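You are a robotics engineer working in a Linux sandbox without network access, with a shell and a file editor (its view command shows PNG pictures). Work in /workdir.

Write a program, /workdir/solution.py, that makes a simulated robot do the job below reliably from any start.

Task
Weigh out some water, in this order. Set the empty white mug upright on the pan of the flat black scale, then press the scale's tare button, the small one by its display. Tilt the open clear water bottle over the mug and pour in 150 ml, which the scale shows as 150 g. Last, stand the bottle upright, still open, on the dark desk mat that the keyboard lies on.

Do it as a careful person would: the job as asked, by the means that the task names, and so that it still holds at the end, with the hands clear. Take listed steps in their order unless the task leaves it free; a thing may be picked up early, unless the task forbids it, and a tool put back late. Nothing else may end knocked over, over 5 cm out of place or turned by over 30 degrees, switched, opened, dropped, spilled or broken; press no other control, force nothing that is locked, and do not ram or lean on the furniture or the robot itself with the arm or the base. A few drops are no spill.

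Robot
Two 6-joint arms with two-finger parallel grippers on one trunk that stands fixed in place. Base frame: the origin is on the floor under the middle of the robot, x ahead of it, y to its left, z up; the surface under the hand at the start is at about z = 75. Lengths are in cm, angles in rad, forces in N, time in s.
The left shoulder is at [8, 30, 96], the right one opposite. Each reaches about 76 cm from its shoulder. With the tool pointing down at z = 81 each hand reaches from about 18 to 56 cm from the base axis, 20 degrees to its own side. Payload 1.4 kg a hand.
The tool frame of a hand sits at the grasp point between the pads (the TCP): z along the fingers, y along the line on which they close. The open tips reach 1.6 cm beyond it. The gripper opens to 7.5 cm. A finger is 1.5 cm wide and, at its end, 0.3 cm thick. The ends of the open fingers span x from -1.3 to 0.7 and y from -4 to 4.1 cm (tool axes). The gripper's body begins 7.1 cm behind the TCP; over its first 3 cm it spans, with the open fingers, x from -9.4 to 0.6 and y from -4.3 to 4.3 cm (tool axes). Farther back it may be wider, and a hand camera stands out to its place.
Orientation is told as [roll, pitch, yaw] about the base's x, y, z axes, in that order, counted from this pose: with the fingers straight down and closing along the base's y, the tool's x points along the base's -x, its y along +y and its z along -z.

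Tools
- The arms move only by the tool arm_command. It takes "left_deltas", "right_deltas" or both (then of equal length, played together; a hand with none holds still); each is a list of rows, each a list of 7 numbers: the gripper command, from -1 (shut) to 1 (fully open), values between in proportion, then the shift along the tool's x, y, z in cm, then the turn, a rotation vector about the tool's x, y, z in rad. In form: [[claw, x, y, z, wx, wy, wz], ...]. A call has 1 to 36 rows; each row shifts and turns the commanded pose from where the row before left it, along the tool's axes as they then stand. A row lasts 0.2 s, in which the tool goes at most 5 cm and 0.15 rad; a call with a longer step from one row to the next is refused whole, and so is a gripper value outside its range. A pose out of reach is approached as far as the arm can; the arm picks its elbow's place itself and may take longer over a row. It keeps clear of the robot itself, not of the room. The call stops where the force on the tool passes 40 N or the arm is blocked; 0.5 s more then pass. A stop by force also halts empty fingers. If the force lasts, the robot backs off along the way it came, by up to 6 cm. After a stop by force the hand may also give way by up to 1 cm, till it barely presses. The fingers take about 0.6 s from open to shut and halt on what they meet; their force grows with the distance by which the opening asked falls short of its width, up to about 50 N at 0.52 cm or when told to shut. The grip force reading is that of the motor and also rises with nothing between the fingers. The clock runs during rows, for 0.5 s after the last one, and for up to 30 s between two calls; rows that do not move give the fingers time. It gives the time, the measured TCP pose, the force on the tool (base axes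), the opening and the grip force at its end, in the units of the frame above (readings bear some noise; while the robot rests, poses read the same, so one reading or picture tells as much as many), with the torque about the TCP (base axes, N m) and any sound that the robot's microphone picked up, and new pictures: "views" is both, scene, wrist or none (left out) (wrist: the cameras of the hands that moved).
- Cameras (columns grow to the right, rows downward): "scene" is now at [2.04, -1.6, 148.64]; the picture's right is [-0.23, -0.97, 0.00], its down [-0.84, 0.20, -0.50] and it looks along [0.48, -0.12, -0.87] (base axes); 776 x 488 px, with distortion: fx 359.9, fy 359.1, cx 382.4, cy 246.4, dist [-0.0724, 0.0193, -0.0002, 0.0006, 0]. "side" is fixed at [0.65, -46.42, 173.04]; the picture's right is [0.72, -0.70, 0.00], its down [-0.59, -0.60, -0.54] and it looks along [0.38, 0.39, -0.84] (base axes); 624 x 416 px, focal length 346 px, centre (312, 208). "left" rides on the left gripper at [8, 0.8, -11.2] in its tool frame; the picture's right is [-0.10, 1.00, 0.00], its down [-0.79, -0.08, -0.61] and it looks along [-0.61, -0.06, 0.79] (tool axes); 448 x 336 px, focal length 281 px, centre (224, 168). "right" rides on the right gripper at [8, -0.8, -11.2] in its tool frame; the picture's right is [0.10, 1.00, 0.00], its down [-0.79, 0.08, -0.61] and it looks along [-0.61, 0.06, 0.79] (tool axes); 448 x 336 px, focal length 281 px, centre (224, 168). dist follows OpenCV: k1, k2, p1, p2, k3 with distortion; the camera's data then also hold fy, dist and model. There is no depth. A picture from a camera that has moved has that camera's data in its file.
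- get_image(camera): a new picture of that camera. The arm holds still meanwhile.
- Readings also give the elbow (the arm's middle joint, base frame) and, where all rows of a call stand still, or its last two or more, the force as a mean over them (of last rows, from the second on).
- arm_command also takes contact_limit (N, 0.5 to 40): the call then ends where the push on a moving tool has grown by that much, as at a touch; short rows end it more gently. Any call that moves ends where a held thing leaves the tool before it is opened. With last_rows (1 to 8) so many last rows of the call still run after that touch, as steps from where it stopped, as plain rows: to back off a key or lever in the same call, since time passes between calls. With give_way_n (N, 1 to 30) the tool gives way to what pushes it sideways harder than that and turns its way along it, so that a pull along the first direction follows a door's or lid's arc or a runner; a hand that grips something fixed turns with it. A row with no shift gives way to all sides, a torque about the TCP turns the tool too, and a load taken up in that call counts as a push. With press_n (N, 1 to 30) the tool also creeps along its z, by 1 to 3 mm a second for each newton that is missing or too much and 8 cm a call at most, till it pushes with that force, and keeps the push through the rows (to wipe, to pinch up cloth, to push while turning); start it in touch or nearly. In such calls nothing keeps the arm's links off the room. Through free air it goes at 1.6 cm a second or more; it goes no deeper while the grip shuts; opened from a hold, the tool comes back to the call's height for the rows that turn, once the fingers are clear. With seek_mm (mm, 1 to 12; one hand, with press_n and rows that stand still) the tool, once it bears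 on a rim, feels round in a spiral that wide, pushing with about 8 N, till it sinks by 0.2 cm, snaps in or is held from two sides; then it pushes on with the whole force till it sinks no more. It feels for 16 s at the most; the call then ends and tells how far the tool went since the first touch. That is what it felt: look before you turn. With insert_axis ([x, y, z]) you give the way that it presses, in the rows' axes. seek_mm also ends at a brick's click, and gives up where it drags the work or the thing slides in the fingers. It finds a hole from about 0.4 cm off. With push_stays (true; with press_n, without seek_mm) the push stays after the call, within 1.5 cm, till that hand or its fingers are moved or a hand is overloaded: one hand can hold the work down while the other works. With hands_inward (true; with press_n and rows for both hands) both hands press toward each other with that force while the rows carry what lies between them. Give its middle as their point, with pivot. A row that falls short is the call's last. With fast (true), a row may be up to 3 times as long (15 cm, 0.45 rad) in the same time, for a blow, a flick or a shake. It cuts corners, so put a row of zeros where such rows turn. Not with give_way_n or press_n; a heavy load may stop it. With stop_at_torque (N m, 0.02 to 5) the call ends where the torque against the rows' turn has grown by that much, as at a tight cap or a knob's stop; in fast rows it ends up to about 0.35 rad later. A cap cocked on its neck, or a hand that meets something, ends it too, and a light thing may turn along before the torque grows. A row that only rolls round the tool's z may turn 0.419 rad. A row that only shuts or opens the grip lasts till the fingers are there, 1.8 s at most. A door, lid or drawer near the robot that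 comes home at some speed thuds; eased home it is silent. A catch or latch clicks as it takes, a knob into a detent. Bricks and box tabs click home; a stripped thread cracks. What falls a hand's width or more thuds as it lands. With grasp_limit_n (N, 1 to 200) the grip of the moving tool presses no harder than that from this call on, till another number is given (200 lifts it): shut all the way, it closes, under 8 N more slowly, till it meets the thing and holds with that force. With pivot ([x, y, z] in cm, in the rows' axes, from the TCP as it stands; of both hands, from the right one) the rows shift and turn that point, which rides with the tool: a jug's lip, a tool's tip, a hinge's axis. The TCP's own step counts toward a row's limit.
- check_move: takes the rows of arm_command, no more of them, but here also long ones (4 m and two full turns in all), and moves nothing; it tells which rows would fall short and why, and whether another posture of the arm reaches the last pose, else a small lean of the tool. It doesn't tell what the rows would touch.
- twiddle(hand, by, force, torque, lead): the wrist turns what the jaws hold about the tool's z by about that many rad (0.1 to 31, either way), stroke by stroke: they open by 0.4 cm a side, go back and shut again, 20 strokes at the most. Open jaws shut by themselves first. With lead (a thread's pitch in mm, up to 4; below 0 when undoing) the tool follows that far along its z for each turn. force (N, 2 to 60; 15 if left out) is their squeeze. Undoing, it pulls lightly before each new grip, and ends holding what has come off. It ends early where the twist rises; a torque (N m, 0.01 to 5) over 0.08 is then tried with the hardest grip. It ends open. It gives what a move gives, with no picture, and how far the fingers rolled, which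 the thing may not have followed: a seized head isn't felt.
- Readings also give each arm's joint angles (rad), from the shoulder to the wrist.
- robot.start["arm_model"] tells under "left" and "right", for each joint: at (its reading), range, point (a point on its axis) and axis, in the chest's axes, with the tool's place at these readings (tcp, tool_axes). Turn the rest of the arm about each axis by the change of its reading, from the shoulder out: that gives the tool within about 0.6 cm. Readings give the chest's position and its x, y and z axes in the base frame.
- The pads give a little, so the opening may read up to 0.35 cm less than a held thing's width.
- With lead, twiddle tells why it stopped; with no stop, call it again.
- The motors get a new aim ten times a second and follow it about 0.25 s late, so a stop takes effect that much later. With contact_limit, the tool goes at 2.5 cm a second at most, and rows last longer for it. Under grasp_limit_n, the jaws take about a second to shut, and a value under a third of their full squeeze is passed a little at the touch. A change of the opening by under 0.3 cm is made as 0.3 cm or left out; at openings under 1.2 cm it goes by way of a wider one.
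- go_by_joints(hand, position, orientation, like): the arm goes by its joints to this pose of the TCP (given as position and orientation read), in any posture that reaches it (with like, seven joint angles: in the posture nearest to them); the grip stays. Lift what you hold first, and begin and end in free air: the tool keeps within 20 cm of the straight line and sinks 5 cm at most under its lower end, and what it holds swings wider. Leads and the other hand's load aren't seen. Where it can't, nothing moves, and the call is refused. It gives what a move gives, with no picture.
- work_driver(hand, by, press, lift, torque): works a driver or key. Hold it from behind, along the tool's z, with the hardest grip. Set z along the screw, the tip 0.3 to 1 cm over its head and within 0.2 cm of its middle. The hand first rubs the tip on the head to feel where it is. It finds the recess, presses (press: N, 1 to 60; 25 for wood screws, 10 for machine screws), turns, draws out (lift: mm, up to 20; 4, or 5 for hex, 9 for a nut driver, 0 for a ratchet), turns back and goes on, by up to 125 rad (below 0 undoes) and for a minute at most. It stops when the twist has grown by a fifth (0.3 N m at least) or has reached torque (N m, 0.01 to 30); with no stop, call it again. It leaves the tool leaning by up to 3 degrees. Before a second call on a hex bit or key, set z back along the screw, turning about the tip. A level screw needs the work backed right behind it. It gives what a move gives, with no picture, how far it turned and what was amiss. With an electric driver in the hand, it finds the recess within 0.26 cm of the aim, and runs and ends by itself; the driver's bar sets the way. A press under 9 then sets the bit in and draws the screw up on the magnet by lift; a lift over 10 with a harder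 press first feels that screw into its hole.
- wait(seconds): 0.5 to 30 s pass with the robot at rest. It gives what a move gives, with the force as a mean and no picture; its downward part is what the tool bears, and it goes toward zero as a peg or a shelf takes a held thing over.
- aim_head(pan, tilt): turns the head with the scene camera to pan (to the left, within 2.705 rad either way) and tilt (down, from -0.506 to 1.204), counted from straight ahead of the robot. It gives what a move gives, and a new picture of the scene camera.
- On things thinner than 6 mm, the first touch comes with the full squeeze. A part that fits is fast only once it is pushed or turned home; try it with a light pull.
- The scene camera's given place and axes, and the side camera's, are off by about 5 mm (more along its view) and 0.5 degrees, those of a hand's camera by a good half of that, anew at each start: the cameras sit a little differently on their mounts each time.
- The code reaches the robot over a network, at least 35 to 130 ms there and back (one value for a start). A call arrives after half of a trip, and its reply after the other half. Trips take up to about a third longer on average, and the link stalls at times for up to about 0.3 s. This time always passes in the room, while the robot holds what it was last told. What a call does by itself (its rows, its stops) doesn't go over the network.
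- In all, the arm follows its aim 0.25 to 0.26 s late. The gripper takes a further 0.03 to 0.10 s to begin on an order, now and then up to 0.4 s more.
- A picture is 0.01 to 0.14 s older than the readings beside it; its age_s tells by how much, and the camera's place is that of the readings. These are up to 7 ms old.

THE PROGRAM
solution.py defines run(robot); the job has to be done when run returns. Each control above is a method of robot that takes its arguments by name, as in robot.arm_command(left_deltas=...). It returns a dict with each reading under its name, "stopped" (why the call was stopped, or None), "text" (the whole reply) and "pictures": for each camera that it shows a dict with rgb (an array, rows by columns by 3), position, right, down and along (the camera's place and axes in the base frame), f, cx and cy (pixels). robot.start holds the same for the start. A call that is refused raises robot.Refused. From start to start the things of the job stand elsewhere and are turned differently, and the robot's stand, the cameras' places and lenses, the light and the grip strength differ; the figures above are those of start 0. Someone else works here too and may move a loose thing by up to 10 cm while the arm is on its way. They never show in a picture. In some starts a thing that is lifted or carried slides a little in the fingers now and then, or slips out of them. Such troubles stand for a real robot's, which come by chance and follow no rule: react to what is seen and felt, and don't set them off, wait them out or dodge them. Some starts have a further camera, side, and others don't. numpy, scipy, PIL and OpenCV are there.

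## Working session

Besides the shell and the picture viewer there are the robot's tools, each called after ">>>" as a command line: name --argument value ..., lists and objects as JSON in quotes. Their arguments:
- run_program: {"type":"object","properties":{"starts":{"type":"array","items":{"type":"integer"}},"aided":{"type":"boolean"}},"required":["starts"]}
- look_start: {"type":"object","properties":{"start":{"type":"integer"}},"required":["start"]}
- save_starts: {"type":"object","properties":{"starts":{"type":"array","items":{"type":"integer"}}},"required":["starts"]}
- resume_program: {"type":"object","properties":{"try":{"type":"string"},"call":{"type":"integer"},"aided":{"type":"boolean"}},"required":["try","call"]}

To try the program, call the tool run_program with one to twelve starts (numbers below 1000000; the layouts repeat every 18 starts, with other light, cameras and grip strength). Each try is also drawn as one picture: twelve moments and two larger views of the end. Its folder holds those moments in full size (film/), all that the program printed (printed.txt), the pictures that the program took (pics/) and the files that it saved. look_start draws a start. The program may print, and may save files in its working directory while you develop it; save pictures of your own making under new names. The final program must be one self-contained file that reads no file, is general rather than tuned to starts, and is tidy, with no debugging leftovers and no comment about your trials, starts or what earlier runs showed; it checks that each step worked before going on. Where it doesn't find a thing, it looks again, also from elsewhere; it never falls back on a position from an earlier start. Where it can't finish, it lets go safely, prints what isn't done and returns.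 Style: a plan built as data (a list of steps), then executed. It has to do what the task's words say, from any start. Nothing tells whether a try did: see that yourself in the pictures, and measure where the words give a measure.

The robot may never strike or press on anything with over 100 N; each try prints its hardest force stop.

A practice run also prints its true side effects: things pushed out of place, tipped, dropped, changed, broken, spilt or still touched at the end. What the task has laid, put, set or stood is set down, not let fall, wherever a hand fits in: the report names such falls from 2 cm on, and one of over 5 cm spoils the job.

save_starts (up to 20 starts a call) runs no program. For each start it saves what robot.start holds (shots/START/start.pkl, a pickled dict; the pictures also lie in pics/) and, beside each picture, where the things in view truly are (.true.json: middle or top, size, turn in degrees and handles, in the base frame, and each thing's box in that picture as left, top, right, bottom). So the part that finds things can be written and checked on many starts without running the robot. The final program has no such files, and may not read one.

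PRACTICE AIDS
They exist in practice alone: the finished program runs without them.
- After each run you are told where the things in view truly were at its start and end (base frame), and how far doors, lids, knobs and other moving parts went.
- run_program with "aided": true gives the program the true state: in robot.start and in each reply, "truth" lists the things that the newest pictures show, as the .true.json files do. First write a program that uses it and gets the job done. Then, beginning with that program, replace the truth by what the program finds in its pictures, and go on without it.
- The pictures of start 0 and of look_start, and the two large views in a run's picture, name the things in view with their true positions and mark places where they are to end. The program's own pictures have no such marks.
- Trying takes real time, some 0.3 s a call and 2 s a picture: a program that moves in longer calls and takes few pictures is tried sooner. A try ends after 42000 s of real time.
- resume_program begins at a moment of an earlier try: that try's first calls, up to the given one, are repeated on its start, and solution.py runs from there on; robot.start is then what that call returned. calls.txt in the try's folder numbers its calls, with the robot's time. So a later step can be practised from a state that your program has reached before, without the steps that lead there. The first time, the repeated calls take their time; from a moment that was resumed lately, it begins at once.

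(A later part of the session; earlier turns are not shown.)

View /workdir/dev/m1.png

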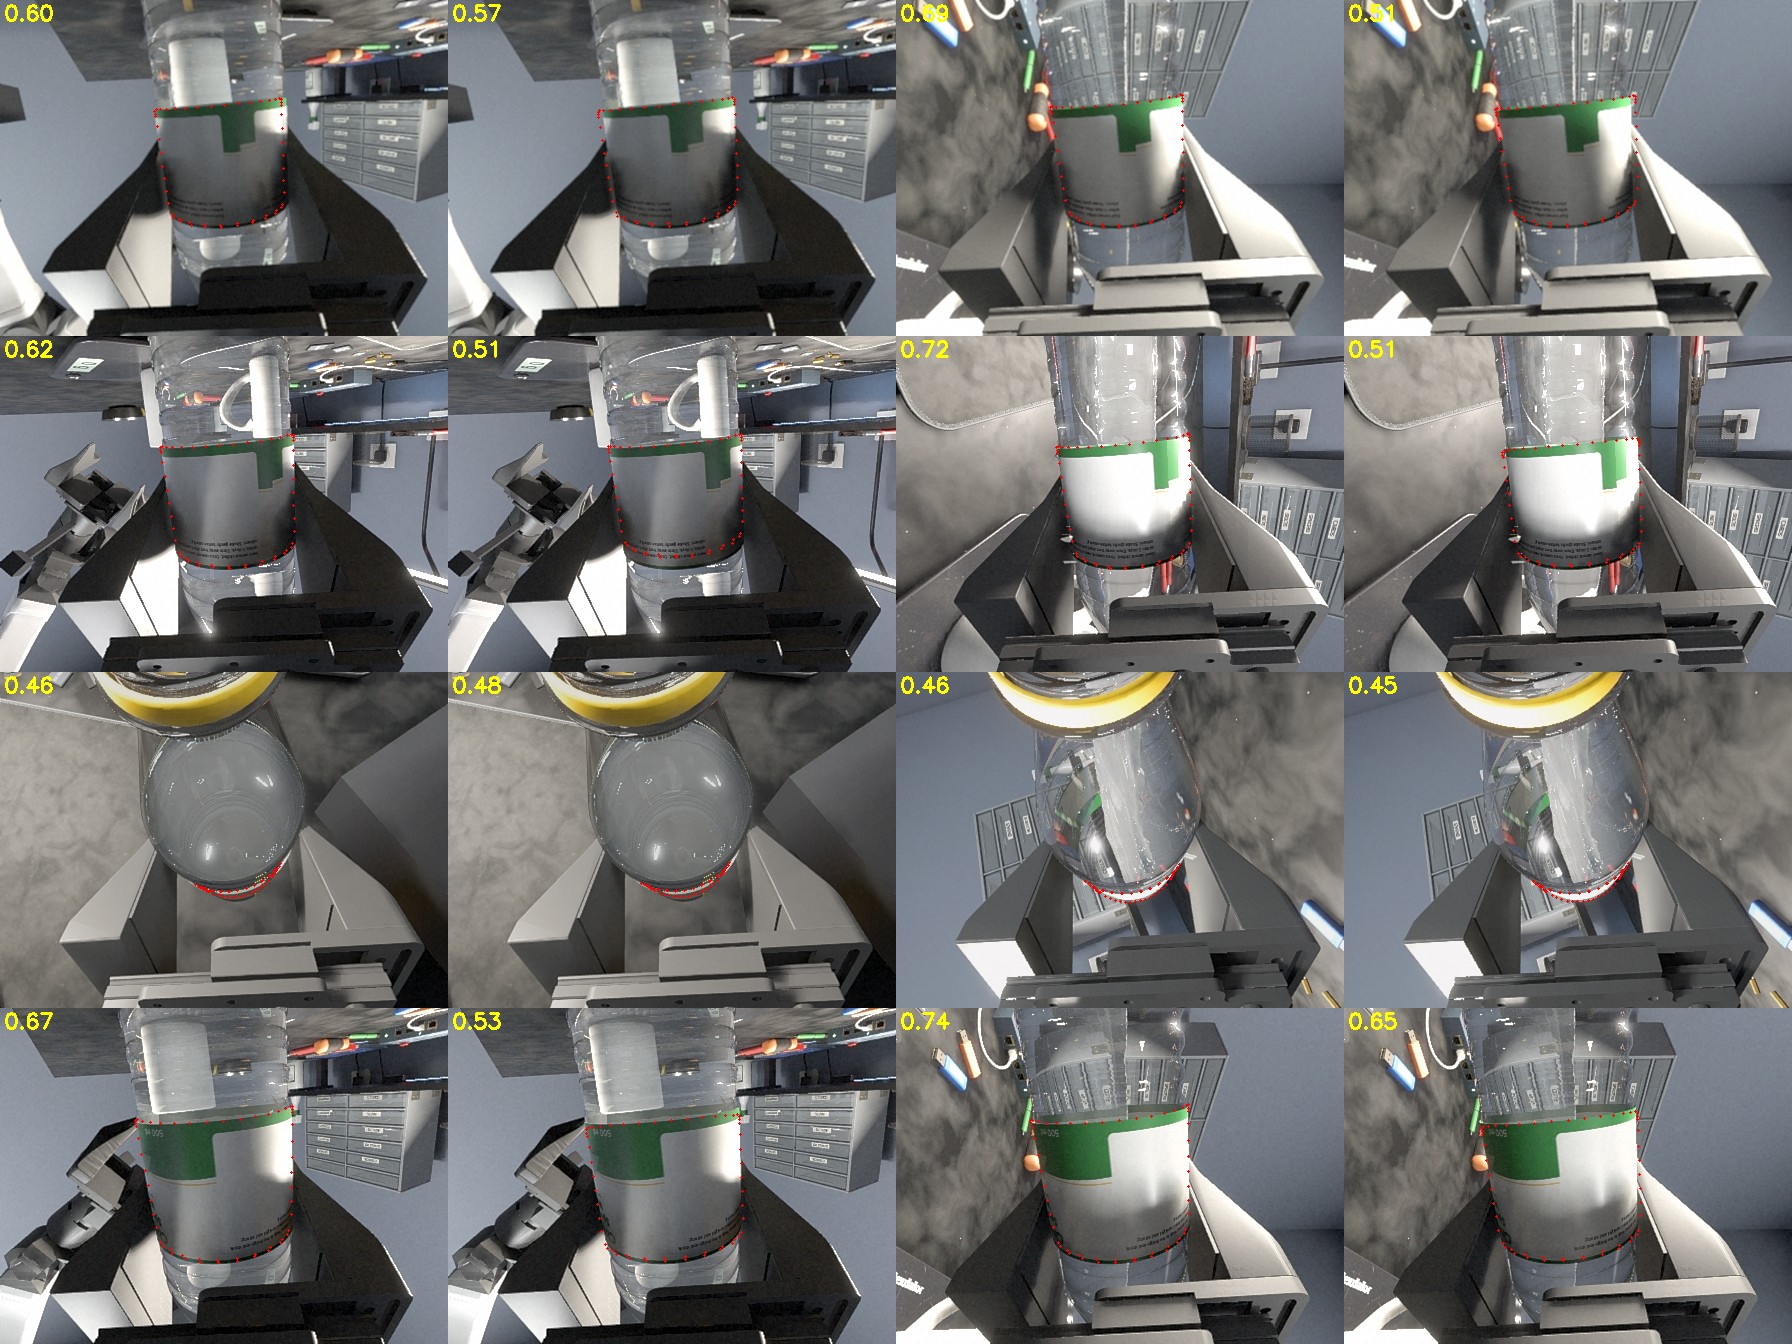

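```bash
cd /workdir/dev; ls; cat build.sh; wc -l src/*.py; grep -n "LABEL" src/*.py
```

```text
brief.py
build.sh
devtools.py
ed.py
exp1.py
exp2.py
exp3.py
fits.py
geo.py
hook1.py
lastdisp.py
lib.py
m1.png
m2.png
m3.png
memtest.py
mock.py
mock2.py
mock3.py
mont.py
o0.txt
o1.txt
ocr.pkl
p1.py
p2.py
p3.py
p4.py
p5.py
pourlog.py
pourpics.py
show.py
sol_v1.py
sol_v2.py
spots.pkl
src
src_v2
summ.py
t1.py
t10.py
t11.py
t12.py
t13.py
t14.py
t15.py
t16.py
t17.py
t18.py
t19.py
t2.py
t20.py
t21.py
t22.py
t23.py
t24.py
t25.py
t26.py
t27.py
t28.py
t29.py
t3.py
t30.py
t31.py
t32.py
t33.py
t34.py
t35.py
t36.py
t37.py
t38.py
t39.py
t4.py
t40.py
t41.py
t42.py
t43.py
t44.py
t45.py
t46.py
t47.py
t5.py
t6.py
t7.py
t8.py
t9.py
unused.py
zoom.py
#!/bin/bash
# build.sh [extra dev file]: concatenate the parts into solution.py
cd /workdir/dev; cat src/*.py $@ > ../solution.py; python3 -m py_compile ../solution.py && wc -l ../solution.py
  118 src/a_head.py
  144 src/b_kin.py
  240 src/c_motion.py
   71 src/d_view.py
  175 src/e_outline.py
  200 src/f_find.py
   87 src/f_read.py
  280 src/g_plan.py
  677 src/h_job.py
 1992 total
src/a_head.py:26:LABEL_R, LABEL = 3.05, (6.0, 11.05)         # the bottle's label, with its lower and upper edge
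src/e_outline.py:72:    facing, half = near_side(eye, LABEL_R)
src/e_outline.py:73:    low, high = LABEL
src/e_outline.py:74:    sides = flanks(LABEL_R, low + 0.8, high - 0.3, facing, half, 7)
src/e_outline.py:75:    return [Line(arc(LABEL_R, low, facing, 0.9 * half, 14), "green", 0.22),
src/e_outline.py:76:            Line(arc(LABEL_R, high, facing, -0.9 * half, 10), "light", 0.25),
src/e_outline.py:77:            *(Line(p, "green", 0.2) for p in flanks(LABEL_R, low + 0.1, low + 0.35, facing, half, 3)),
src/e_outline.py:87:    facing, half = near_side(eye, LABEL_R)
src/e_outline.py:88:    return [*label_outline(eye), Line(arc(LABEL_R, LABEL[1] + 0.1, facing, 0.85 * half, 10), "green", 0.1, 0.25)]
src/f_find.py:37:    band = feet[:, None] + arc(LABEL_R, LABEL[0] + 0.4, near_side(view.eye - feet, LABEL_R)[0], 1.0, 9)
```

```bash
cd /workdir/dev; cat t43.py; cat t47.py
```

```text
# pour endings against a model with stick-slip, lag and noise
from lib import *
class Sim:
    def __init__(s,seed,onset,k,slide):
        s.r=np.random.default_rng(seed); s.m=0; s.cmd=s.meas=62.; s.onset=onset; s.k=k; s.t=0; s.lag=s.r.uniform(.05,.25); s.q=0; s.hist=[(0,0,0)]; s.back=0; s.slide=slide; s.ds=0; s.maxq=0; s.thin=0
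        s.hand=s.rig=s.reader=s.hold=s; s.reading={'time_s':0}; s.tilt=np.radians(62); s.secure=True
    hand_tilt=property(lambda s:s.meas)
    def regard(s): s.tick(s.lag)
    def brim(s):
        b=s.onset; left=s.m
        while left>0: G=np.interp(b,(60,70,80,90,100),(7,13,20,20,12)); d=min(left,5); b+=d/G; left-=d
        return b
    def tick(s,dt):
        for _ in range(max(1,int(round(dt/.05)))):
            s.q=s.k*max(s.meas+s.back+s.ds-s.brim(),0)**2; s.m+=s.q*.05; s.t+=.05; s.hist.append((s.t,s.m,s.q)); s.maxq=max(s.maxq,s.q); s.thin+=s.q*.05*(s.q<4.5)
            if s.slide and s.m>s.slide[0]: s.ds=s.slide[1]
    def nudge(s,*steps):
        s.tick(.05+s.lag/2); s.tick(.2)
        for a in steps:
            s.cmd+=np.degrees(a); s.tilt+=a; e=s.cmd-s.meas; band=.6+s.r.uniform(-.3,.3)*(a!=0); goal=s.meas+np.sign(e)*max(abs(e)-band,0)*(a!=0); m0=s.meas
            if goal!=m0: s.back=-.2*np.sign(e)+s.r.normal(0,.05)
            for f in (.25,.5,.75,1): s.meas=m0+f*(goal-m0); s.tick(.05)
        s.tick(.3); s.reading['time_s']=s.t; s.tick(s.lag/2)
    def look(s):
        s.tick(s.lag); t,m,q=s.hist[max(-len(s.hist),-3-int(s.r.integers(3)))]; return int(round(m+IMP*q+s.r.normal(0,1.3)*(q>.7)))
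    def read(s,v,e): return v
    def sight(s,*a): s.tick(.05)
def new(least,runon,taper):
  def run(self, post, gauge):
        period, clock, unread, linger = 1.0, self.hand.rig.reading["time_s"], 0, 0
        while self.tilt < TILTS[-1] and unread < 3 and self.secure:
            view, now = post.look(), self.hand.rig.reading["time_s"]
            period, clock = np.clip(now - clock, 0.8, 3), now
            gauge.advance(period, self.hand_tilt)
            gauge.weigh(view)
            left, flow = TARGET_G - gauge.grams.mean(), gauge.flows().mean()
            if left <= flow * (runon + period):
                linger = max(left - flow * runon, 0) / (flow + 1e-6)
                break
            short = gauge.tilt_for(np.clip((left - 8) / taper, least, 11), period) - gauge.tilt
            self.sight(post, view, 1.5)
            self.nudge(np.radians(np.clip(0.8 * short, -2.5, 0 if unread else 2.0)))
            self.hold.regard()
        self.nudge(*np.zeros(round(linger / 0.2)), *np.radians([-6, -4]))
        gauge.advance(linger + runon, gauge.tilt)
        gauge.tilt = self.hand_tilt
  return run
def trial(seed,run,ok,slide=False):
    r=np.random.default_rng(seed+999); s=Sim(seed,r.uniform(70,84),r.uniform(1.3,2.6),(r.uniform(10,130),r.uniform(-3,3)) if slide else None); g=Gauge(0,62,2500); grams=0; n=0
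    for _ in range(4):
        if grams>=ok: break
        run(s,s,g); s.tick(2); s.reading['time_s']=s.t; grams=round(s.m); g.weigh(grams,True); n+=1
    return s.m,n,s.t,s.maxq,s.thin
if __name__=='__main__':
  for IMP in (.45,.6):
    for name,run,ok in [('now',Spout.run,148)]+[(a,new(*a),ok) for a,ok in (((5,.1,3.8),147),((6.5,.1,3.8),147),((6.5,0,3.8),147),((8,0,3.8),147))]:
        R=np.array([trial(k,run,ok) for k in range(70)]); print(IMP,name,'final',np.percentile(R[:,0],(0,5,50,95,100)),'rounds',np.bincount(R[:,1].astype(int)),'t %.0f'%R[:,2].mean(),'maxq',np.percentile(R[:,3],(50,100)),'thin g',np.percentile(R[:,4],(50,90)),flush=True)
from lib import *
import lib
D=[];H=[]
for run in sorted(os.path.basename(r) for p in ('014','015','019','024') for r in glob.glob(f'/workdir/runs/{p}*')):
    s=int(run.split('start')[1]); foot=layout(s%18)[2]
    for f in sorted(glob.glob(f'/workdir/runs/{run}/fit_*_bottle_outline.pkl'))[:5]:
        n=int(os.path.basename(f)[4:7]); _,exp,found,q=pickle.load(open(f,'rb')); d=shot(run,n)
        if 'pick_bottle' not in d['tag'] or q<.55: continue
        v=view_of(d,'left'); D.append((run,v,exp,found,foot))
    F=[f for f in sorted(glob.glob(f'/workdir/runs/{run}/held_*.pkl')) if 'bottle' in pickle.load(open(f,'rb'))[0]]
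    for f in (F[1],F[3],F[-6]) if len(F)>8 else ():
        n=int(os.path.basename(f)[5:8]); _,exp,found,q=pickle.load(open(f,'rb')); d=shot(run,n); v=View('left',d['pictures']['left']); v.pose=_rig[0].hands['left'].camera if 0 else lib._rig[0].hands['left'].camera; H.append((v,found))
def score(r,lo,hi):
    lib.LABEL_R,lib.LABEL=r,(lo,hi); Q=[];E=[]
    for run,v,X,P,foot in D:
        F,q=locate(v,bottle_outline,X)
        e=np.hypot(*(apply(F,8*UP)-v.eye)[:2])-np.hypot(*(v.eye-foot)[:2]) if foot is not None else 9
        Q.append(q); E.append((e,F[2,3]-75,v.eye[2]>86,hash(run)%100003,np.hypot(*(apply(F,8*UP)-v.eye)[:2])))
    E=np.array(E); Q=np.array(Q); ok=abs(E[:,0])<3.5; low=E[:,2]==0
    w=np.concatenate([E[ok&(E[:,3]==k),0]-E[ok&(E[:,3]==k),0].mean() for k in set(E[ok,3])])
    h=[locate(v,held_bottle_outline,P,2.2,HELD_SPREAD,(-1,0,1)) for v,P in H]; hq=np.array([a[1] for a in h]); hs=np.array([apply(a[0],9*UP) for a in h])
    print(r,lo,hi,'q low %.3f high %.3f'%(Q[low].mean(),Q[~low].mean()),'dist err %.2f near %.2f sd %.2f within %.2f max %.1f'%(E[ok&low,0].mean(),E[ok&low&(E[:,4]<18),0].mean(),E[ok&low,0].std(),w.std(),abs(w).max()),'z %.2f'%E[low,1].mean(),'| held q %.3f p10 %.2f'%(hq.mean(),np.percentile(hq,10)),'seat',hs.mean(0),flush=True)
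print(len(D),len(H))
for a in eval(sys.argv[1]): score(*a)
```

```bash
cd /workdir/dev; cat src/a_head.py src/e_outline.py
```

```text
"""Weigh out 150 g of water: mug onto the scale, tare, pour, bottle onto the desk mat.

Lengths are in cm and angles in rad.  Poses are 4 x 4 matrices in the robot's base frame.
"""
import itertools
from collections.abc import Callable
from contextlib import suppress
from dataclasses import dataclass, field
from functools import cache, cached_property, partial

import cv2
import numpy as np
from scipy import ndimage
from scipy.interpolate import CubicSpline
from scipy.spatial.transform import Rotation

TARGET_G = 150
HANDS = ("left", "right")
UP = np.array([0.0, 0.0, 1.0])

# Sizes of the things of the job.
DESK_Z = 75.0
MUG_R, MUG_H = 3.9, 9.5
BOTTLE_R, BOTTLE_H = 3.2, 21.3
BOTTLE_SIDE = ((0, 13.6, 19.3, BOTTLE_H), (BOTTLE_R, BOTTLE_R, 1.3, 1.3))     # heights and radii
LABEL_R, LABEL = 3.05, (6.0, 11.05)         # the bottle's label, with its lower and upper edge
RING_R, RING_H = 1.38, 19.9                 # the yellow ring round its neck
SCALE_H = 1.8
MAT_SIZE, MAT_H = (32.2, 43.0), 0.3
KEY_PITCH, KEY_H = 1.8, 1.5
DISPLAY, DISPLAY_SIZE = np.array([-10.4, 0, 0]), (2.55, 6.2)     # from the middle of the pan
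BUTTON, LOGO = np.array([-10.4, -5.5, 0.3]), np.array([7.2, 0, 0])


class Trouble(Exception):
    """A step did not work."""


SETBACK = (Trouble, ValueError, cv2.error)          # also a computation that fails on what the pictures gave


# ---------------------------------------------------------------- geometry

def unit(v):
    v = np.asarray(v, float)
    return v / np.linalg.norm(v, axis=-1, keepdims=True)


def wrap(angle):
    return (angle + np.pi) % (2 * np.pi) - np.pi


def all_round(step):
    """Bearings so many degrees apart."""
    return np.radians(np.arange(-180, 180, step))


def heading(angle):
    return np.array([np.cos(angle), np.sin(angle), 0.0])


def bearing(v):
    return np.arctan2(v[1], v[0])


def at_height(p, z):
    return np.array([p[0], p[1], z], float)


def turn(rotvec):
    return Rotation.from_rotvec(rotvec).as_matrix()


def frame(axes=None, origin=(0, 0, 0)):
    pose = np.eye(4)
    if axes is not None:
        pose[:3, :3] = axes
    pose[:3, 3] = origin
    return pose


def apply(pose, points):
    return np.asarray(points, float) @ pose[:3, :3].T + pose[:3, 3]


def shifted(pose, shift):
    return frame(origin=shift) @ pose


def level(pose, z=None):
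    """The pose set upright, at height z if that is given."""
    return frame(turn(bearing(pose[:3, 0]) * UP), at_height(pose[:3, 3], pose[2, 3] if z is None else z))


def tool_axes(yaw, dip):
    """Fingers that point to `yaw`, `dip` below the horizon, and close level."""
    z = np.cos(dip) * heading(yaw) - np.sin(dip) * UP
    y = heading(yaw + np.pi / 2)
    return np.column_stack([np.cross(y, z), y, z])


def tool_pose(axes, point, target):
    """The pose with these axes that has `point` (tool frame) at `target`."""
    return frame(axes, np.asarray(target, float) - axes @ np.asarray(point, float))


def difference(a, b):
    """Shift and rotation vector that lead from pose a to pose b, in a's axes."""
    step = np.linalg.inv(a) @ b
    return step[:3, 3], Rotation.from_matrix(step[:3, :3]).as_rotvec()


def between(a, b, cm=1.5, rad=0.08):
    """Poses on the straight way from a (left out) to b."""
    shift, rot = difference(a, b)
    n = max(1, int(np.ceil(max(np.linalg.norm(shift) / cm, np.linalg.norm(rot) / rad))))
    return [a @ frame(turn(rot * k / n), shift * k / n) for k in range(1, n + 1)]



# ---------------------------------------------------------------- outlines of things

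# How far a thing may be from where it is expected: cm along and rad about each axis.
SPREAD = (2, 2, 2, 0.06, 0.06, 0.06)
PANEL_SPREAD = (2, 2, 2, 0.06, 0.06, 0.12)
LEVEL_SPREAD = (2, 2, 0.05, 0.002, 0.002, 0.2)
HELD_SPREAD = (2, 0.2, 2, 0.02, 0.2, 0.02)      # in the tool frame, between the pads


@dataclass
class Line:
    """A line on a thing: an edge with more of `tone` on its left, or a stripe of `width`."""
    points: np.ndarray
    tone: str
    contrast: float
    width: float = 0.0
    either_side: bool = False

    def trace(self, view, points):
        """Where these points of it show, its left-hand normals there, and the pixels to a cm."""
        pixels = view.project(points)
        along = unit(np.gradient(pixels, axis=-2) + 1e-9)
        return pixels, along[..., ::-1] * (1, -1), view.focal[0] / np.maximum(view.depth(points), 2)

    def response(self, view, pixels, normals, scale, blur):
        """How much these pixels look like the line; 1 is as it should be."""
        image = view.tones[self.tone]
        across = normals * np.maximum(self.width * scale + 0.5 * blur, blur)[..., None]
        left, right = sample(image, pixels + across), sample(image, pixels - across)
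        if self.width:
            return (sample(image, pixels) - np.maximum(left, right)) / self.contrast
        return (abs(left - right) if self.either_side else left - right) / self.contrast


def arc(radius, z, middle, half, n):
    angles = np.asarray(middle)[..., None] + np.asarray(half)[..., None] * np.linspace(-1 + 1 / n, 1 - 1 / n, n)
    return np.stack([radius * np.cos(angles), radius * np.sin(angles), z + 0 * angles], -1)


def flanks(radius, low, high, facing, half, n):
    """The two sides of an upright cylinder as they show."""
    heights = np.linspace(low, high, n)[:, None] * UP
    return arc(radius, 0, facing + half, 0, 1) + heights, arc(radius, 0, facing - half, 0, 1) + heights[::-1]


def near_side(eye, radius):
    """Middle and half width of the part of an upright cylinder that faces the eye."""
    return np.arctan2(eye[..., 1], eye[..., 0]), np.arccos(np.minimum(radius / np.hypot(eye[..., 0], eye[..., 1]), 1))


def mug_shadow(eye, n=7):
    facing, half = near_side(eye, MUG_R)
    rounds = arc(MUG_R, MUG_H - 0.2, facing + np.pi, np.pi - half, 2 * n), arc(MUG_R - 0.15, 0.2, facing, half, n)
    return [Line(points, "light", 0.5) for points in (*rounds, *flanks(MUG_R, 1, MUG_H - 1, facing, half, n))]


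def mug_outline(eye):
    facing, half = near_side(eye, MUG_R)
    return [*mug_shadow(eye, 10), Line(arc(MUG_R - 0.5, MUG_H - 0.1, facing, -np.pi, 36), "light", 0.15),
            Line(arc(MUG_R - 0.05, MUG_H - 0.2, facing, half, 14), "light", 0.12)]


def ring_outline(eye):
    facing, _ = near_side(eye, RING_R)
    return [Line(arc(RING_R, RING_H, facing, 1.7, 14), "yellow", 0.12, 0.6),
            Line(arc(RING_R - 0.15, RING_H, facing + np.pi, 1.4, 4), "yellow", 0.12, 0.6)]


def label_outline(eye):
    facing, half = near_side(eye, LABEL_R)
    low, high = LABEL
    sides = flanks(LABEL_R, low + 0.8, high - 0.3, facing, half, 7)
    return [Line(arc(LABEL_R, low, facing, 0.9 * half, 14), "green", 0.22),
            Line(arc(LABEL_R, high, facing, -0.9 * half, 10), "light", 0.25),
            *(Line(p, "green", 0.2) for p in flanks(LABEL_R, low + 0.1, low + 0.35, facing, half, 3)),
            *(Line(p, "light", 0.35, either_side=True) for p in sides)]


def bottle_outline(eye):
    return ring_outline(eye) + label_outline(eye)


def held_bottle_outline(eye):
    """The label from close by, where the thin green line along its top shows too."""
    facing, half = near_side(eye, LABEL_R)
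    return [*label_outline(eye), Line(arc(LABEL_R, LABEL[1] + 0.1, facing, 0.85 * half, 10), "green", 0.1, 0.25)]


def segment(a, b, n):
    return np.linspace(a, b, 2 * n + 1)[1::2]


def panel_outline(eye):
    """The scale's display and the T on its tare button."""
    corners = DISPLAY + np.array([(1, 1, 0), (-1, 1, 0), (-1, -1, 0), (1, -1, 0), (1, 1, 0)]) * (*DISPLAY_SIZE, 0) / 2
    sides = [Line(segment(a, b, n), "light", 0.6) for a, b, n in zip(corners, corners[1:], (7, 12, 7, 12))]
    strokes = ((0.36, -0.35, 0), (0.36, 0.35, 0)), ((0.2, 0, 0), (-0.45, 0, 0))
    return sides + [Line(BUTTON + segment(a, b, 4), "light", 0.4, 0.22) for a, b in strokes]


def scale_outline(eye):
    return [*panel_outline(eye), Line(LOGO + segment((0, -2, 0), (0, 2, 0), 8), "light", 0.3, 0.6)]


def likeness(view, lines, pose, shifts=((0, 0, 0),), blur=1.5):
    """For each shift of the thing: how well its lines show, and how much of them is in sight."""
    values, seen = [], []
    for line in lines:
        points = apply(pose, line.points) + np.asarray(shifts)[:, None]
        pixels, normals, scale = line.trace(view, points)
        values.append(np.clip(line.response(view, pixels, normals, scale, blur), -0.5, 1))
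        seen.append(view.shows(points, pixels))
    values, seen = np.hstack(values), np.hstack(seen)
    return (values * seen).sum(1) / np.maximum(seen.sum(1), 1), seen.mean(1)


def lines_of(outline, view, pose):
    return outline(apply(np.linalg.inv(pose), view.eye))


def search(view, outline, pose, reach, depths=(-2, -1, 0, 1, 2), count=4):
    """The shifts of a thing, within `reach` across the line of sight, that fit the picture best."""
    lines = lines_of(outline, view, pose)
    middle = apply(pose, np.vstack([line.points for line in lines]).mean(0))
    ray, step = unit(middle - view.eye), 3.5 * max(view.depth(middle), 8) / view.focal[0]
    right = unit(np.cross(view.pose[:3, 1], ray))
    ticks = np.arange(-(reach // step), reach // step + 1) * step
    grid = np.stack(np.meshgrid(ticks, ticks, depths, indexing="ij"), -1)
    shifts = grid.reshape(-1, 3) @ np.array([right, np.cross(ray, right), ray])
    value, seen = likeness(view, lines, pose, shifts, 3.0)
    score = ((value - 0.2) * seen - 0.01 * np.linalg.norm(shifts, axis=1)).reshape(grid.shape[:3])
    peaks = np.flatnonzero(score == ndimage.maximum_filter(score, 3))
    return shifts[peaks[np.argsort(-score.flat[peaks])[:count]]]


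def refine(view, outline, pose, spread, shift=(0, 0, 0)):
    """Draw the lines onto the picture.  `spread` is how far `pose` may be off."""
    pivot = apply(pose, np.vstack([line.points for line in lines_of(outline, view, pose)]).mean(0))

    def moved(x):
        return frame(turn(x[3:]), pivot + x[:3]) @ shifted(pose, -pivot)

    x, prior = np.concatenate([shift, np.zeros(3)]), np.diag(1 / np.square(spread))
    for reach in (6, 4, 3, 2):
        now, offsets, rows = moved(x), np.arange(-reach, reach + 0.1, 0.25)[:, None], []
        nudged = [moved(x + 1e-3 * axis) for axis in np.eye(6)]
        for line in lines_of(outline, view, now):
            points = apply(now, line.points)
            pixels, normals, scale = line.trace(view, points)
            response = line.response(view, pixels + offsets[..., None] * normals, normals, scale, 1.2)
            best = np.argmax(response * np.exp(-0.4 * (offsets / reach) ** 2), 0)
            weight = np.clip(response[best, np.arange(len(best))], 0, 1) * (abs(offsets[best, 0]) < reach)
            slopes = [((view.project(apply(p, line.points)) - pixels) * normals).sum(1) / 1e-3 for p in nudged]
            rows.append(np.column_stack([*slopes, offsets[best, 0], weight * view.shows(points, pixels)]))
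        rows = np.vstack(rows)
        slopes, gaps, step = rows[:, :6], rows[:, 6], np.zeros(6)
        for _ in range(5):
            weights = 0.4 * rows[:, 7] / (1 + ((gaps - slopes @ step) / (0.35 * reach)) ** 2)
            step = np.linalg.solve(slopes.T * weights @ slopes + prior, slopes.T @ (weights * gaps) - prior @ x)
        x = x + step
    return moved(x)


def fit_quality(view, outline, pose):
    """How well a thing shows at this pose, from 0 to 1."""
    value, seen = likeness(view, lines_of(outline, view, pose), pose)
    return float(value[0] * min(1, 0.4 + seen[0]) * (seen[0] > 0.25))


def locate(view, outline, pose, reach=4.0, spread=SPREAD, depths=(-2, -1, 0, 1, 2)):
    """Find a thing near `pose` in a close picture: (its pose, how well it shows)."""
    fits = [refine(view, outline, pose, spread, shift) for shift in search(view, outline, pose, reach, depths)]
    return max(((fit, fit_quality(view, outline, fit)) for fit in fits), key=lambda fit: fit[1])
```

```bash
cd /workdir/dev; cat src/f_find.py src/f_read.py
```

```text
# ---------------------------------------------------------------- finding things on the desk

CELL = 0.35
ELSEWHERE = 25.0            # from this far apart on, two places are rivals
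DESK = np.stack(np.meshgrid(np.arange(-20, 105, CELL), np.arange(-102, 102, CELL), [0], indexing="ij"), -1)[:, :, 0]


def ramp(value, low, high):
    return np.clip((value - low) / (high - low), 0, 1)


def mug_score(view, feet):
    """How much speaks for a mug at each of these places."""
    score = np.zeros(len(feet))
    white, pixels = view.tones["white"], view.project(feet + MUG_H * UP)
    bright = sample(cv2.dilate(white, np.ones((35, 35))), pixels) > max(110, 1.4 * np.median(white))
    bright &= (view.depth(feet) > 10) & view.inside(pixels)
    for part in np.array_split(np.flatnonzero(bright), 1 + bright.sum() // 4000):
        value, seen = likeness(view, mug_shadow(view.eye - feet[part]), np.eye(4), feet[part], 1.8)
        score[part] = ramp(value, 0.3, 1) * seen
    return score


def bottle_score(view, feet):
    """The same for the bottle: a yellow ring, with a hole if seen from above, or else with a label below it."""
    score, yellow = np.zeros(len(feet)), view.tones["yellow"]
    yellow = cv2.dilate(yellow - cv2.GaussianBlur(yellow, (0, 0), 12), np.ones((7, 7)))
    likely = view.shows(feet + RING_H * UP) & (sample(yellow, view.project(feet + RING_H * UP)) > 0.07)
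    feet = feet[likely]
    rings = (feet + RING_H * UP)[:, None]
    on, facing = rings + circle(0, RING_R, 12), rings + circle(0, 2.9, 12) @ view.pose[:3, :3].T
    ring, beside = np.percentile(view.at("yellow", on), 30, 1), np.percentile(view.at("yellow", facing), 70, 1)
    hole = ramp((ring - view.at("yellow", rings[:, 0])) / np.maximum(ring - beside, 0.05), 0.15, 0.6)
    hole *= ramp(view.at("grey", on).mean(1) / (view.at("grey", rings[:, 0]) + 1), 0.85, 1.05)
    band = feet[:, None] + arc(LABEL_R, LABEL[0] + 0.4, near_side(view.eye - feet, LABEL_R)[0], 1.0, 9)
    green = view.at("green", band).mean(1) - view.at("green", band - 2.5 * UP).mean(1)
    edges, _ = likeness(view, label_outline(view.eye - feet), np.eye(4), feet, 1.8)
    label = ramp(edges, 0.1, 0.5) + ramp(green, 0.01, 0.1)
    steep = ramp(unit(view.eye - feet)[:, 2], np.sin(np.radians(55)), np.sin(np.radians(72)))
    score[likely] = ramp(ring - beside, 0.03, 0.14) * (0.15 + 0.85 * np.maximum(steep * hole, label / 2))
    return score


def pooled(views, scores):
    """The pictures' scores added up over the cameras, each camera with its best, and with some play."""
    best = {}
    for view, values in zip(views, scores):
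        values = 0.82 * cv2.dilate(values, np.ones((view.play, view.play))) + 0.18 * values
        best[view.camera] = np.maximum(best.get(view.camera, 0), values)
    return sum(best.values())


def find_standing(views, score, z=DESK_Z, near=None):
    """Where the pictures agree best that a round thing stands: (foot, evidence)."""
    feet = DESK + z * UP
    if near is None:
        wanted = (abs(feet[..., 0] - 36) < 44) & (abs(feet[..., 1]) < 80)
    else:
        wanted = np.linalg.norm((feet - near)[..., :2], axis=-1) < 16
    scores = np.zeros((len(views), *wanted.shape))
    scores[:, wanted] = [score(view, feet[wanted]) for view in views]
    total = pooled(views, scores)
    best = np.unravel_index(np.argmax(ndimage.gaussian_filter(total, 1.0)), total.shape)
    return feet[best], float(total[best])


def find_handle(sightings):
    """The bearing of the mug's handle, from pairs of a view and the mug's pose in it."""
    bearings = np.radians(np.arange(0, 360, 6))
    bow = np.array([(5.0, 7.9), (6.0, 7.6), (6.8, 6.8), (7.2, 5.6), (6.9, 4.4), (6.1, 3.3), (5.0, 2.6)])
    total = np.zeros(len(bearings))
    for view, pose in sightings:
        foot = pose[:3, 3]
        points = foot + np.stack([arc(r, z, bearings, 0, 1)[:, 0] for r, z in bow], 1)
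        body = view.project(np.vstack([circle(foot + z * UP, MUG_R + 0.5, 24) for z in (0, MUG_H)]))
        hull = cv2.convexHull(body.round().astype(np.int32))
        covered = cv2.fillConvexPoly(np.zeros(view.rgb.shape[:2], np.float32), hull, 1)
        if not covered.any():
            continue
        clear = view.shows(points) & (sample(covered, view.project(points)) < 0.5)
        grey = view.at("grey", points)
        beside = np.minimum(np.roll(grey, 3, 0), np.roll(grey, -3, 0))
        white, ground = np.median(view.tones["grey"][covered > 0]), np.median(grey)
        like = ramp(grey - np.maximum(beside, ground), 0, 0.5 * max(white - ground, 30))
        total = total + ((like - 0.3) * clear).mean(1)
    return bearings[np.argmax(ndimage.gaussian_filter1d(total, 1.0, mode="wrap"))]


def from_above(view, z):
    """The log of the brightness all over the level z, and where that is in sight."""
    points = DESK + z * UP
    return np.log(view.at("white", points) + 10), view.shows(points).astype(np.float32)


def patch(image, x, y, length, width):
    """At each cell, the mean over a patch that lies (x, y) cm off it."""
    mean = cv2.blur(image, (max(1, round(width / CELL)), max(1, round(length / CELL))))
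    return np.roll(mean, (-round(x / CELL), -round(y / CELL)), (0, 1))


def find_flat(views, score, z, yaws, middle=(40, 0), radius=80):
    """Places within `radius` of `middle` where the pictures show a flat thing, the best first: (pose, evidence)."""
    layers, size = [from_above(view, z) for view in views], int(2 * (radius + 25) / CELL)
    wanted = np.hypot(*(np.indices((size, size)) - size / 2)) * CELL < radius
    found, flags = [], cv2.INTER_LINEAR | cv2.WARP_INVERSE_MAP
    for yaw in yaws:
        axes = turn(yaw * UP)[:2, :2]
        origin = middle[:2] - axes @ (size / 2 * CELL * np.ones(2))
        warp = np.column_stack([axes[::-1, ::-1], ((origin - DESK[0, 0, :2]) / CELL)[::-1]])
        turned = ([cv2.warpAffine(image, warp, (size, size), flags=flags) for image in layer] for layer in layers)
        total = wanted * pooled(views, (score(*layer) for layer in turned))
        for _ in range(2):
            _, evidence, _, pixel = cv2.minMaxLoc(total)
            found.append((frame(turn(yaw * UP), at_height(origin + axes @ pixel[::-1] * CELL, z)), evidence))
            cv2.circle(total, pixel, round(ELSEWHERE / CELL), 0, -1)
    return sorted(found, key=lambda place: -place[1])


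def display_score(light, seen):
    """A bright field with a mark in it, dark all round, with the T on its right and the plain pan beyond."""
    length, width = DISPLAY_SIZE
    ends = [patch(light, 0, side * (width / 2 - 0.7), length - 0.5, 0.7) for side in (-1, 1)]
    around = [patch(light, x * (length / 2 + 0.7), y * width / 4, 0.7, width / 2) for x in (-1, 1) for y in (-1, 1)]
    around += [patch(light, 0, side * (width / 2 + 0.7), length, 0.7) for side in (-1, 1)]
    field = ramp(np.minimum(*ends) - np.maximum.reduce(around), 0.1, 0.7)
    x, y, _ = BUTTON - DISPLAY
    mark = ramp(patch(light, x, y, 1.0, 1.0) - patch(light, x, -y, 1.0, 1.0), 0, 0.3)
    detail = light - cv2.GaussianBlur(light, (0, 0), 3)
    logo = ramp(patch(cv2.dilate(detail, np.ones((3, 1))), LOGO[0] - DISPLAY[0], 0, 0, 5), 0.03, 0.3)
    plain = ramp(patch(abs(detail), 8, 0, 9, 12), 0.05, 0.015)
    return field * (0.3 + 0.25 * mark + 0.2 * logo + 0.25 * plain) * (patch(seen, 0, 0, length + 2, width + 2) > 0.9)


def keyboard_score(light, seen):
    """Long rows of keys side by side."""
    detail = np.clip(light - cv2.GaussianBlur(light, (0, 0), 2), -0.15, 0.15)
    rows = patch(detail, 0, 0, 0, 10)
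    phase = 2 * np.pi * CELL / KEY_PITCH * np.arange(len(light), dtype=np.float32)[:, None]
    beat = np.hypot(*(patch(rows * wave(phase), 0, 0, 2 * KEY_PITCH, 0) for wave in (np.cos, np.sin)))
    beat = np.minimum.reduce([patch(beat, x, y, 0, 0) for x in (-2.7, 0, 2.7) for y in (-6, 6)])
    keys = patch(abs(detail - rows), 0, 0, 8, 20)
    return ramp(beat, 0.01, 0.04) * ramp(keys, 0.015, 0.03) * (patch(seen, 0, 0, 8, 20) > 0.8)


def mat_score(light, seen):
    """The light seam round the mat."""
    total = 0
    for axis in (0, 1):
        seam = light - np.maximum(np.roll(light, 3, axis), np.roll(light, -3, axis))
        seam = cv2.dilate(np.clip(seam / 0.15, -0.3, 1), np.ones((2, 2))) * cv2.erode(seen, np.ones((7, 7)))
        for side in (-1, 1):
            offset, size = [0, 0], [m - 4 for m in MAT_SIZE]
            offset[axis], size[axis] = side * (MAT_SIZE[axis] / 2 - 0.2), 0
            total = total + np.sqrt(ramp(patch(seam - 0.15 * seen, *offset, *size), 0, 0.7))
    return total / 4


def find_scale(views, near=None):
    """The pose of the middle of the pan, x pointing away from the display: (pose, evidence)."""
    z = DESK_Z + SCALE_H
    if near is None:
        display, evidence = find_flat(views, display_score, z, all_round(7.5))[0]
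    else:
        yaws = bearing(near[:3, 0]) + np.radians(np.arange(-30, 31, 7.5))
        display, evidence = find_flat(views, display_score, z, yaws, apply(near, DISPLAY), 20)[0]
    fits = [locate(view, scale_outline, display @ frame(origin=-DISPLAY), 1.5, LEVEL_SPREAD, (0,)) for view in views]
    return level(max(fits, key=lambda fit: fit[1])[0], z), evidence


def find_mat(views):
    """The pose of the mat, or None unless its seam stands out from all rivals, the keyboard counting in its favour."""
    z = DESK_Z + MAT_H
    (mat, evidence), *others = find_flat(views, mat_score, z, np.radians(np.arange(-90, 90, 2)))
    rival = max([0.1] + [value for pose, value in others if np.linalg.norm((pose - mat)[:3, 3]) > ELSEWHERE])
    keyboards = find_flat(views, keyboard_score, DESK_Z + KEY_H, np.radians(np.arange(-90, 90, 4)))
    inner = np.array(MAT_SIZE) / 2 - 2
    on_mat = max([0] + [value for pose, value in keyboards if (abs(np.linalg.solve(mat, pose)[:2, 3]) < inner).all()])
    if evidence / rival + 0.5 * on_mat / len({view.camera for view in views}) < 1.5:
        return None
    yaws = bearing(mat[:3, 0]) + np.radians(np.arange(-2, 2.1, 0.5))
    return find_flat(views, mat_score, z, yaws, mat[:3, 3], 4)[0][0]


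def find_spots(views, mat):
    """Places on the mat that show plain, and how far each is from the mat's edge or anything on it."""
    ticks = [np.arange(-size / 2, size / 2, CELL) for size in MAT_SIZE]
    points = apply(mat, np.stack(np.meshgrid(*ticks, [0], indexing="ij"), -1)[:, :, 0])
    plain, busy = np.zeros((2, *points.shape[:2]))
    for view in views:
        light = np.log(view.at("grey", points) + 10)
        detail = cv2.blur(abs(light - cv2.GaussianBlur(light, (0, 0), 2)), (7, 7))
        seen = ndimage.binary_erosion(view.shows(points), iterations=5, border_value=1)
        calm, lively = np.percentile(detail[seen], (20, 85)) if seen.any() else (0, 0)
        rough = detail > max(1.9 * calm, 0.62 * calm + 0.38 * lively)
        plain, busy = plain + (seen & ~rough), busy + (seen & rough)
    room = ndimage.distance_transform_edt(np.pad(ndimage.median_filter(plain > busy, 7), 1))[1:-1, 1:-1] * CELL
    points, room = points[::6, ::6], room[::6, ::6]
    return points[room > BOTTLE_R + 1], room[room > BOTTLE_R + 1]


# ---------------------------------------------------------------- reading the display

# The pen strokes of each sign, as x, y, x, y, ... in hundredths of the font's size.
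GLYPHS = {
    "0": [(28, 66, 13, 57, 8, 34, 13, 12, 28, 3, 43, 12, 47, 34, 43, 57, 28, 66)],
    "1": [(30, 66, 30, 4), (28, 65, 12, 54), (11, 4, 47, 4)],
    "2": [(10, 53, 16, 63, 28, 66, 41, 62, 45, 50, 38, 37, 18, 19, 9, 5), (9, 4, 47, 4)],
    "3": [(10, 54, 16, 63, 28, 66, 40, 62, 44, 51, 37, 39, 24, 36),
          (24, 36, 40, 32, 47, 19, 41, 7, 28, 3, 14, 7, 9, 15)],
    "4": [(39, 3, 39, 65), (38, 65, 6, 20), (6, 19, 50, 19)],
    "5": [(45, 65, 15, 65), (15, 65, 12, 36), (13, 37, 28, 42, 42, 36, 47, 23, 41, 8, 27, 3, 14, 7, 9, 14)],
    "6": [(45, 58, 40, 64, 30, 66, 16, 59, 10, 35, 14, 11, 29, 3, 42, 9, 47, 22, 42, 36, 30, 41, 17, 36, 11, 27)],
    "7": [(8, 65, 47, 65), (47, 63, 33, 39, 25, 19, 22, 3)],
    "8": [(28, 36, 15, 41, 11, 52, 16, 63, 28, 66, 40, 63, 45, 52, 41, 41, 28, 36),
          (28, 36, 13, 31, 9, 19, 14, 7, 28, 3, 42, 7, 47, 19, 43, 31, 28, 36)],
    "9": [(11, 11, 16, 5, 26, 3, 40, 10, 46, 34, 42, 58, 27, 66, 14, 60, 9, 47, 14, 33, 26, 28, 39, 33, 45, 42)],
    "g": [(44, 34, 38, 45, 26, 48, 13, 42, 9, 25, 13, 7, 25, 1, 38, 5, 44, 16), (45, 48, 45, 0),
          (45, 0, 40, -15, 27, -19, 16, -16, 11, -11)],
    "-": [(8, 26, 26, 26)],
    " ": [],
}
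ADVANCE = {" ": 29.7, "-": 33.3}
DOTS, FIELD = 12, (68, 26)                  # the straightened display: dots to a cm, columns and rows
NUMBERS = np.arange(-30, 560)


@cache
def stroke_points(sign):
    strokes = [np.reshape(stroke, (-1, 2)) for stroke in GLYPHS[sign]]
    return [CubicSpline(np.arange(len(s)), s)(np.linspace(0, len(s) - 1, 6 * len(s))) for s in strokes]


@cache
def typeset():
    """Each of NUMBERS as the display would show it."""
    fine, pages = 6, []
    middle = np.array(FIELD) * fine / 2 - 0.5
    for number in NUMBERS:
        text = f"{number} g"
        lefts = np.cumsum([0] + [ADVANCE.get(sign, 55.6) for sign in text])
        size = min(2.21, 513 / lefts[-1]) / 100 * DOTS * fine
        page = np.zeros((FIELD[1] * fine, FIELD[0] * fine), np.uint8)
        for sign, left in zip(text, lefts):
            for points in stroke_points(sign):
                dots = middle + (points + (left - 1 - lefts[-1] / 2, -23.5)) * (size, -0.93 * size)
                cv2.polylines(page, [np.int32(16 * dots)], False, 255, round(8.5 * size), cv2.LINE_AA, 4)
        pages.append(cv2.resize(page, FIELD, interpolation=cv2.INTER_AREA))
    return np.array(pages, np.float32)


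def standardised(pages):
    """Pages without their shading, as rows of length 1."""
    pages = pages - ndimage.gaussian_filter(pages, (0, 9, 4))
    return unit(pages.reshape(len(pages), -1) + 1e-9).astype(np.float32)


class Reader:
    """Reads the display in the pictures of a camera that stays where it is."""

    def __init__(self, view, scale):
        self.scale = scale
        corner = view.project(self.dots()[13:15, 34:36])
        to_dots = np.linalg.inv(np.column_stack([corner[0, 1] - corner[0, 0], corner[1, 0] - corner[0, 0]]))
        offsets = np.stack(np.meshgrid(np.arange(-6, 7), np.arange(-6, 7)), -1)
        self.patterns = []
        for blur in (0.75, 1.25):
            kernel = np.exp(-0.5 * np.square(offsets @ np.linalg.inv(to_dots * blur).T).sum(-1))
            self.patterns.append(standardised(np.array([cv2.filter2D(page, -1, kernel) for page in typeset()])))

    def dots(self, margin=0):
        across, down = np.meshgrid(*((np.arange(-margin, n + margin) - (n - 1) / 2) / DOTS for n in FIELD))
        return apply(self.scale, DISPLAY - np.stack([down, across, 0 * down], -1))

    def read(self, view, expected):
        """The number shown, or None if it is not legible; a near tie goes to the one nearer `expected`."""
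        grey = sample(view.rgb.mean(2, dtype=np.float32), view.project(self.dots(2)), cv2.INTER_CUBIC)
        paper = cv2.GaussianBlur(cv2.morphologyEx(grey, cv2.MORPH_CLOSE, np.ones((9, 9))), (0, 0), 1.5)
        ink = np.maximum(1 - grey / (paper + 1), 0)
        ink /= ndimage.gaussian_filter1d(ndimage.maximum_filter1d(ink[4:-4].max(0), 15), 4) + 0.12
        pages = [cv2.getRectSubPix(ink, FIELD, ((ink.shape[1] - 1) / 2 + x, (ink.shape[0] - 1) / 2 + y))
                 for x in np.arange(-1.5, 1.6, 0.75) for y in np.arange(-1.5, 1.6, 0.75)]
        pages = standardised(np.array(pages))
        match = np.max([(patterns @ pages.T).max(1) for patterns in self.patterns], 0)
        best = np.argmax(match - np.minimum(0.0003 * abs(NUMBERS - expected), 0.03))
        return int(NUMBERS[best]) if match[best] > 0.78 else None
```

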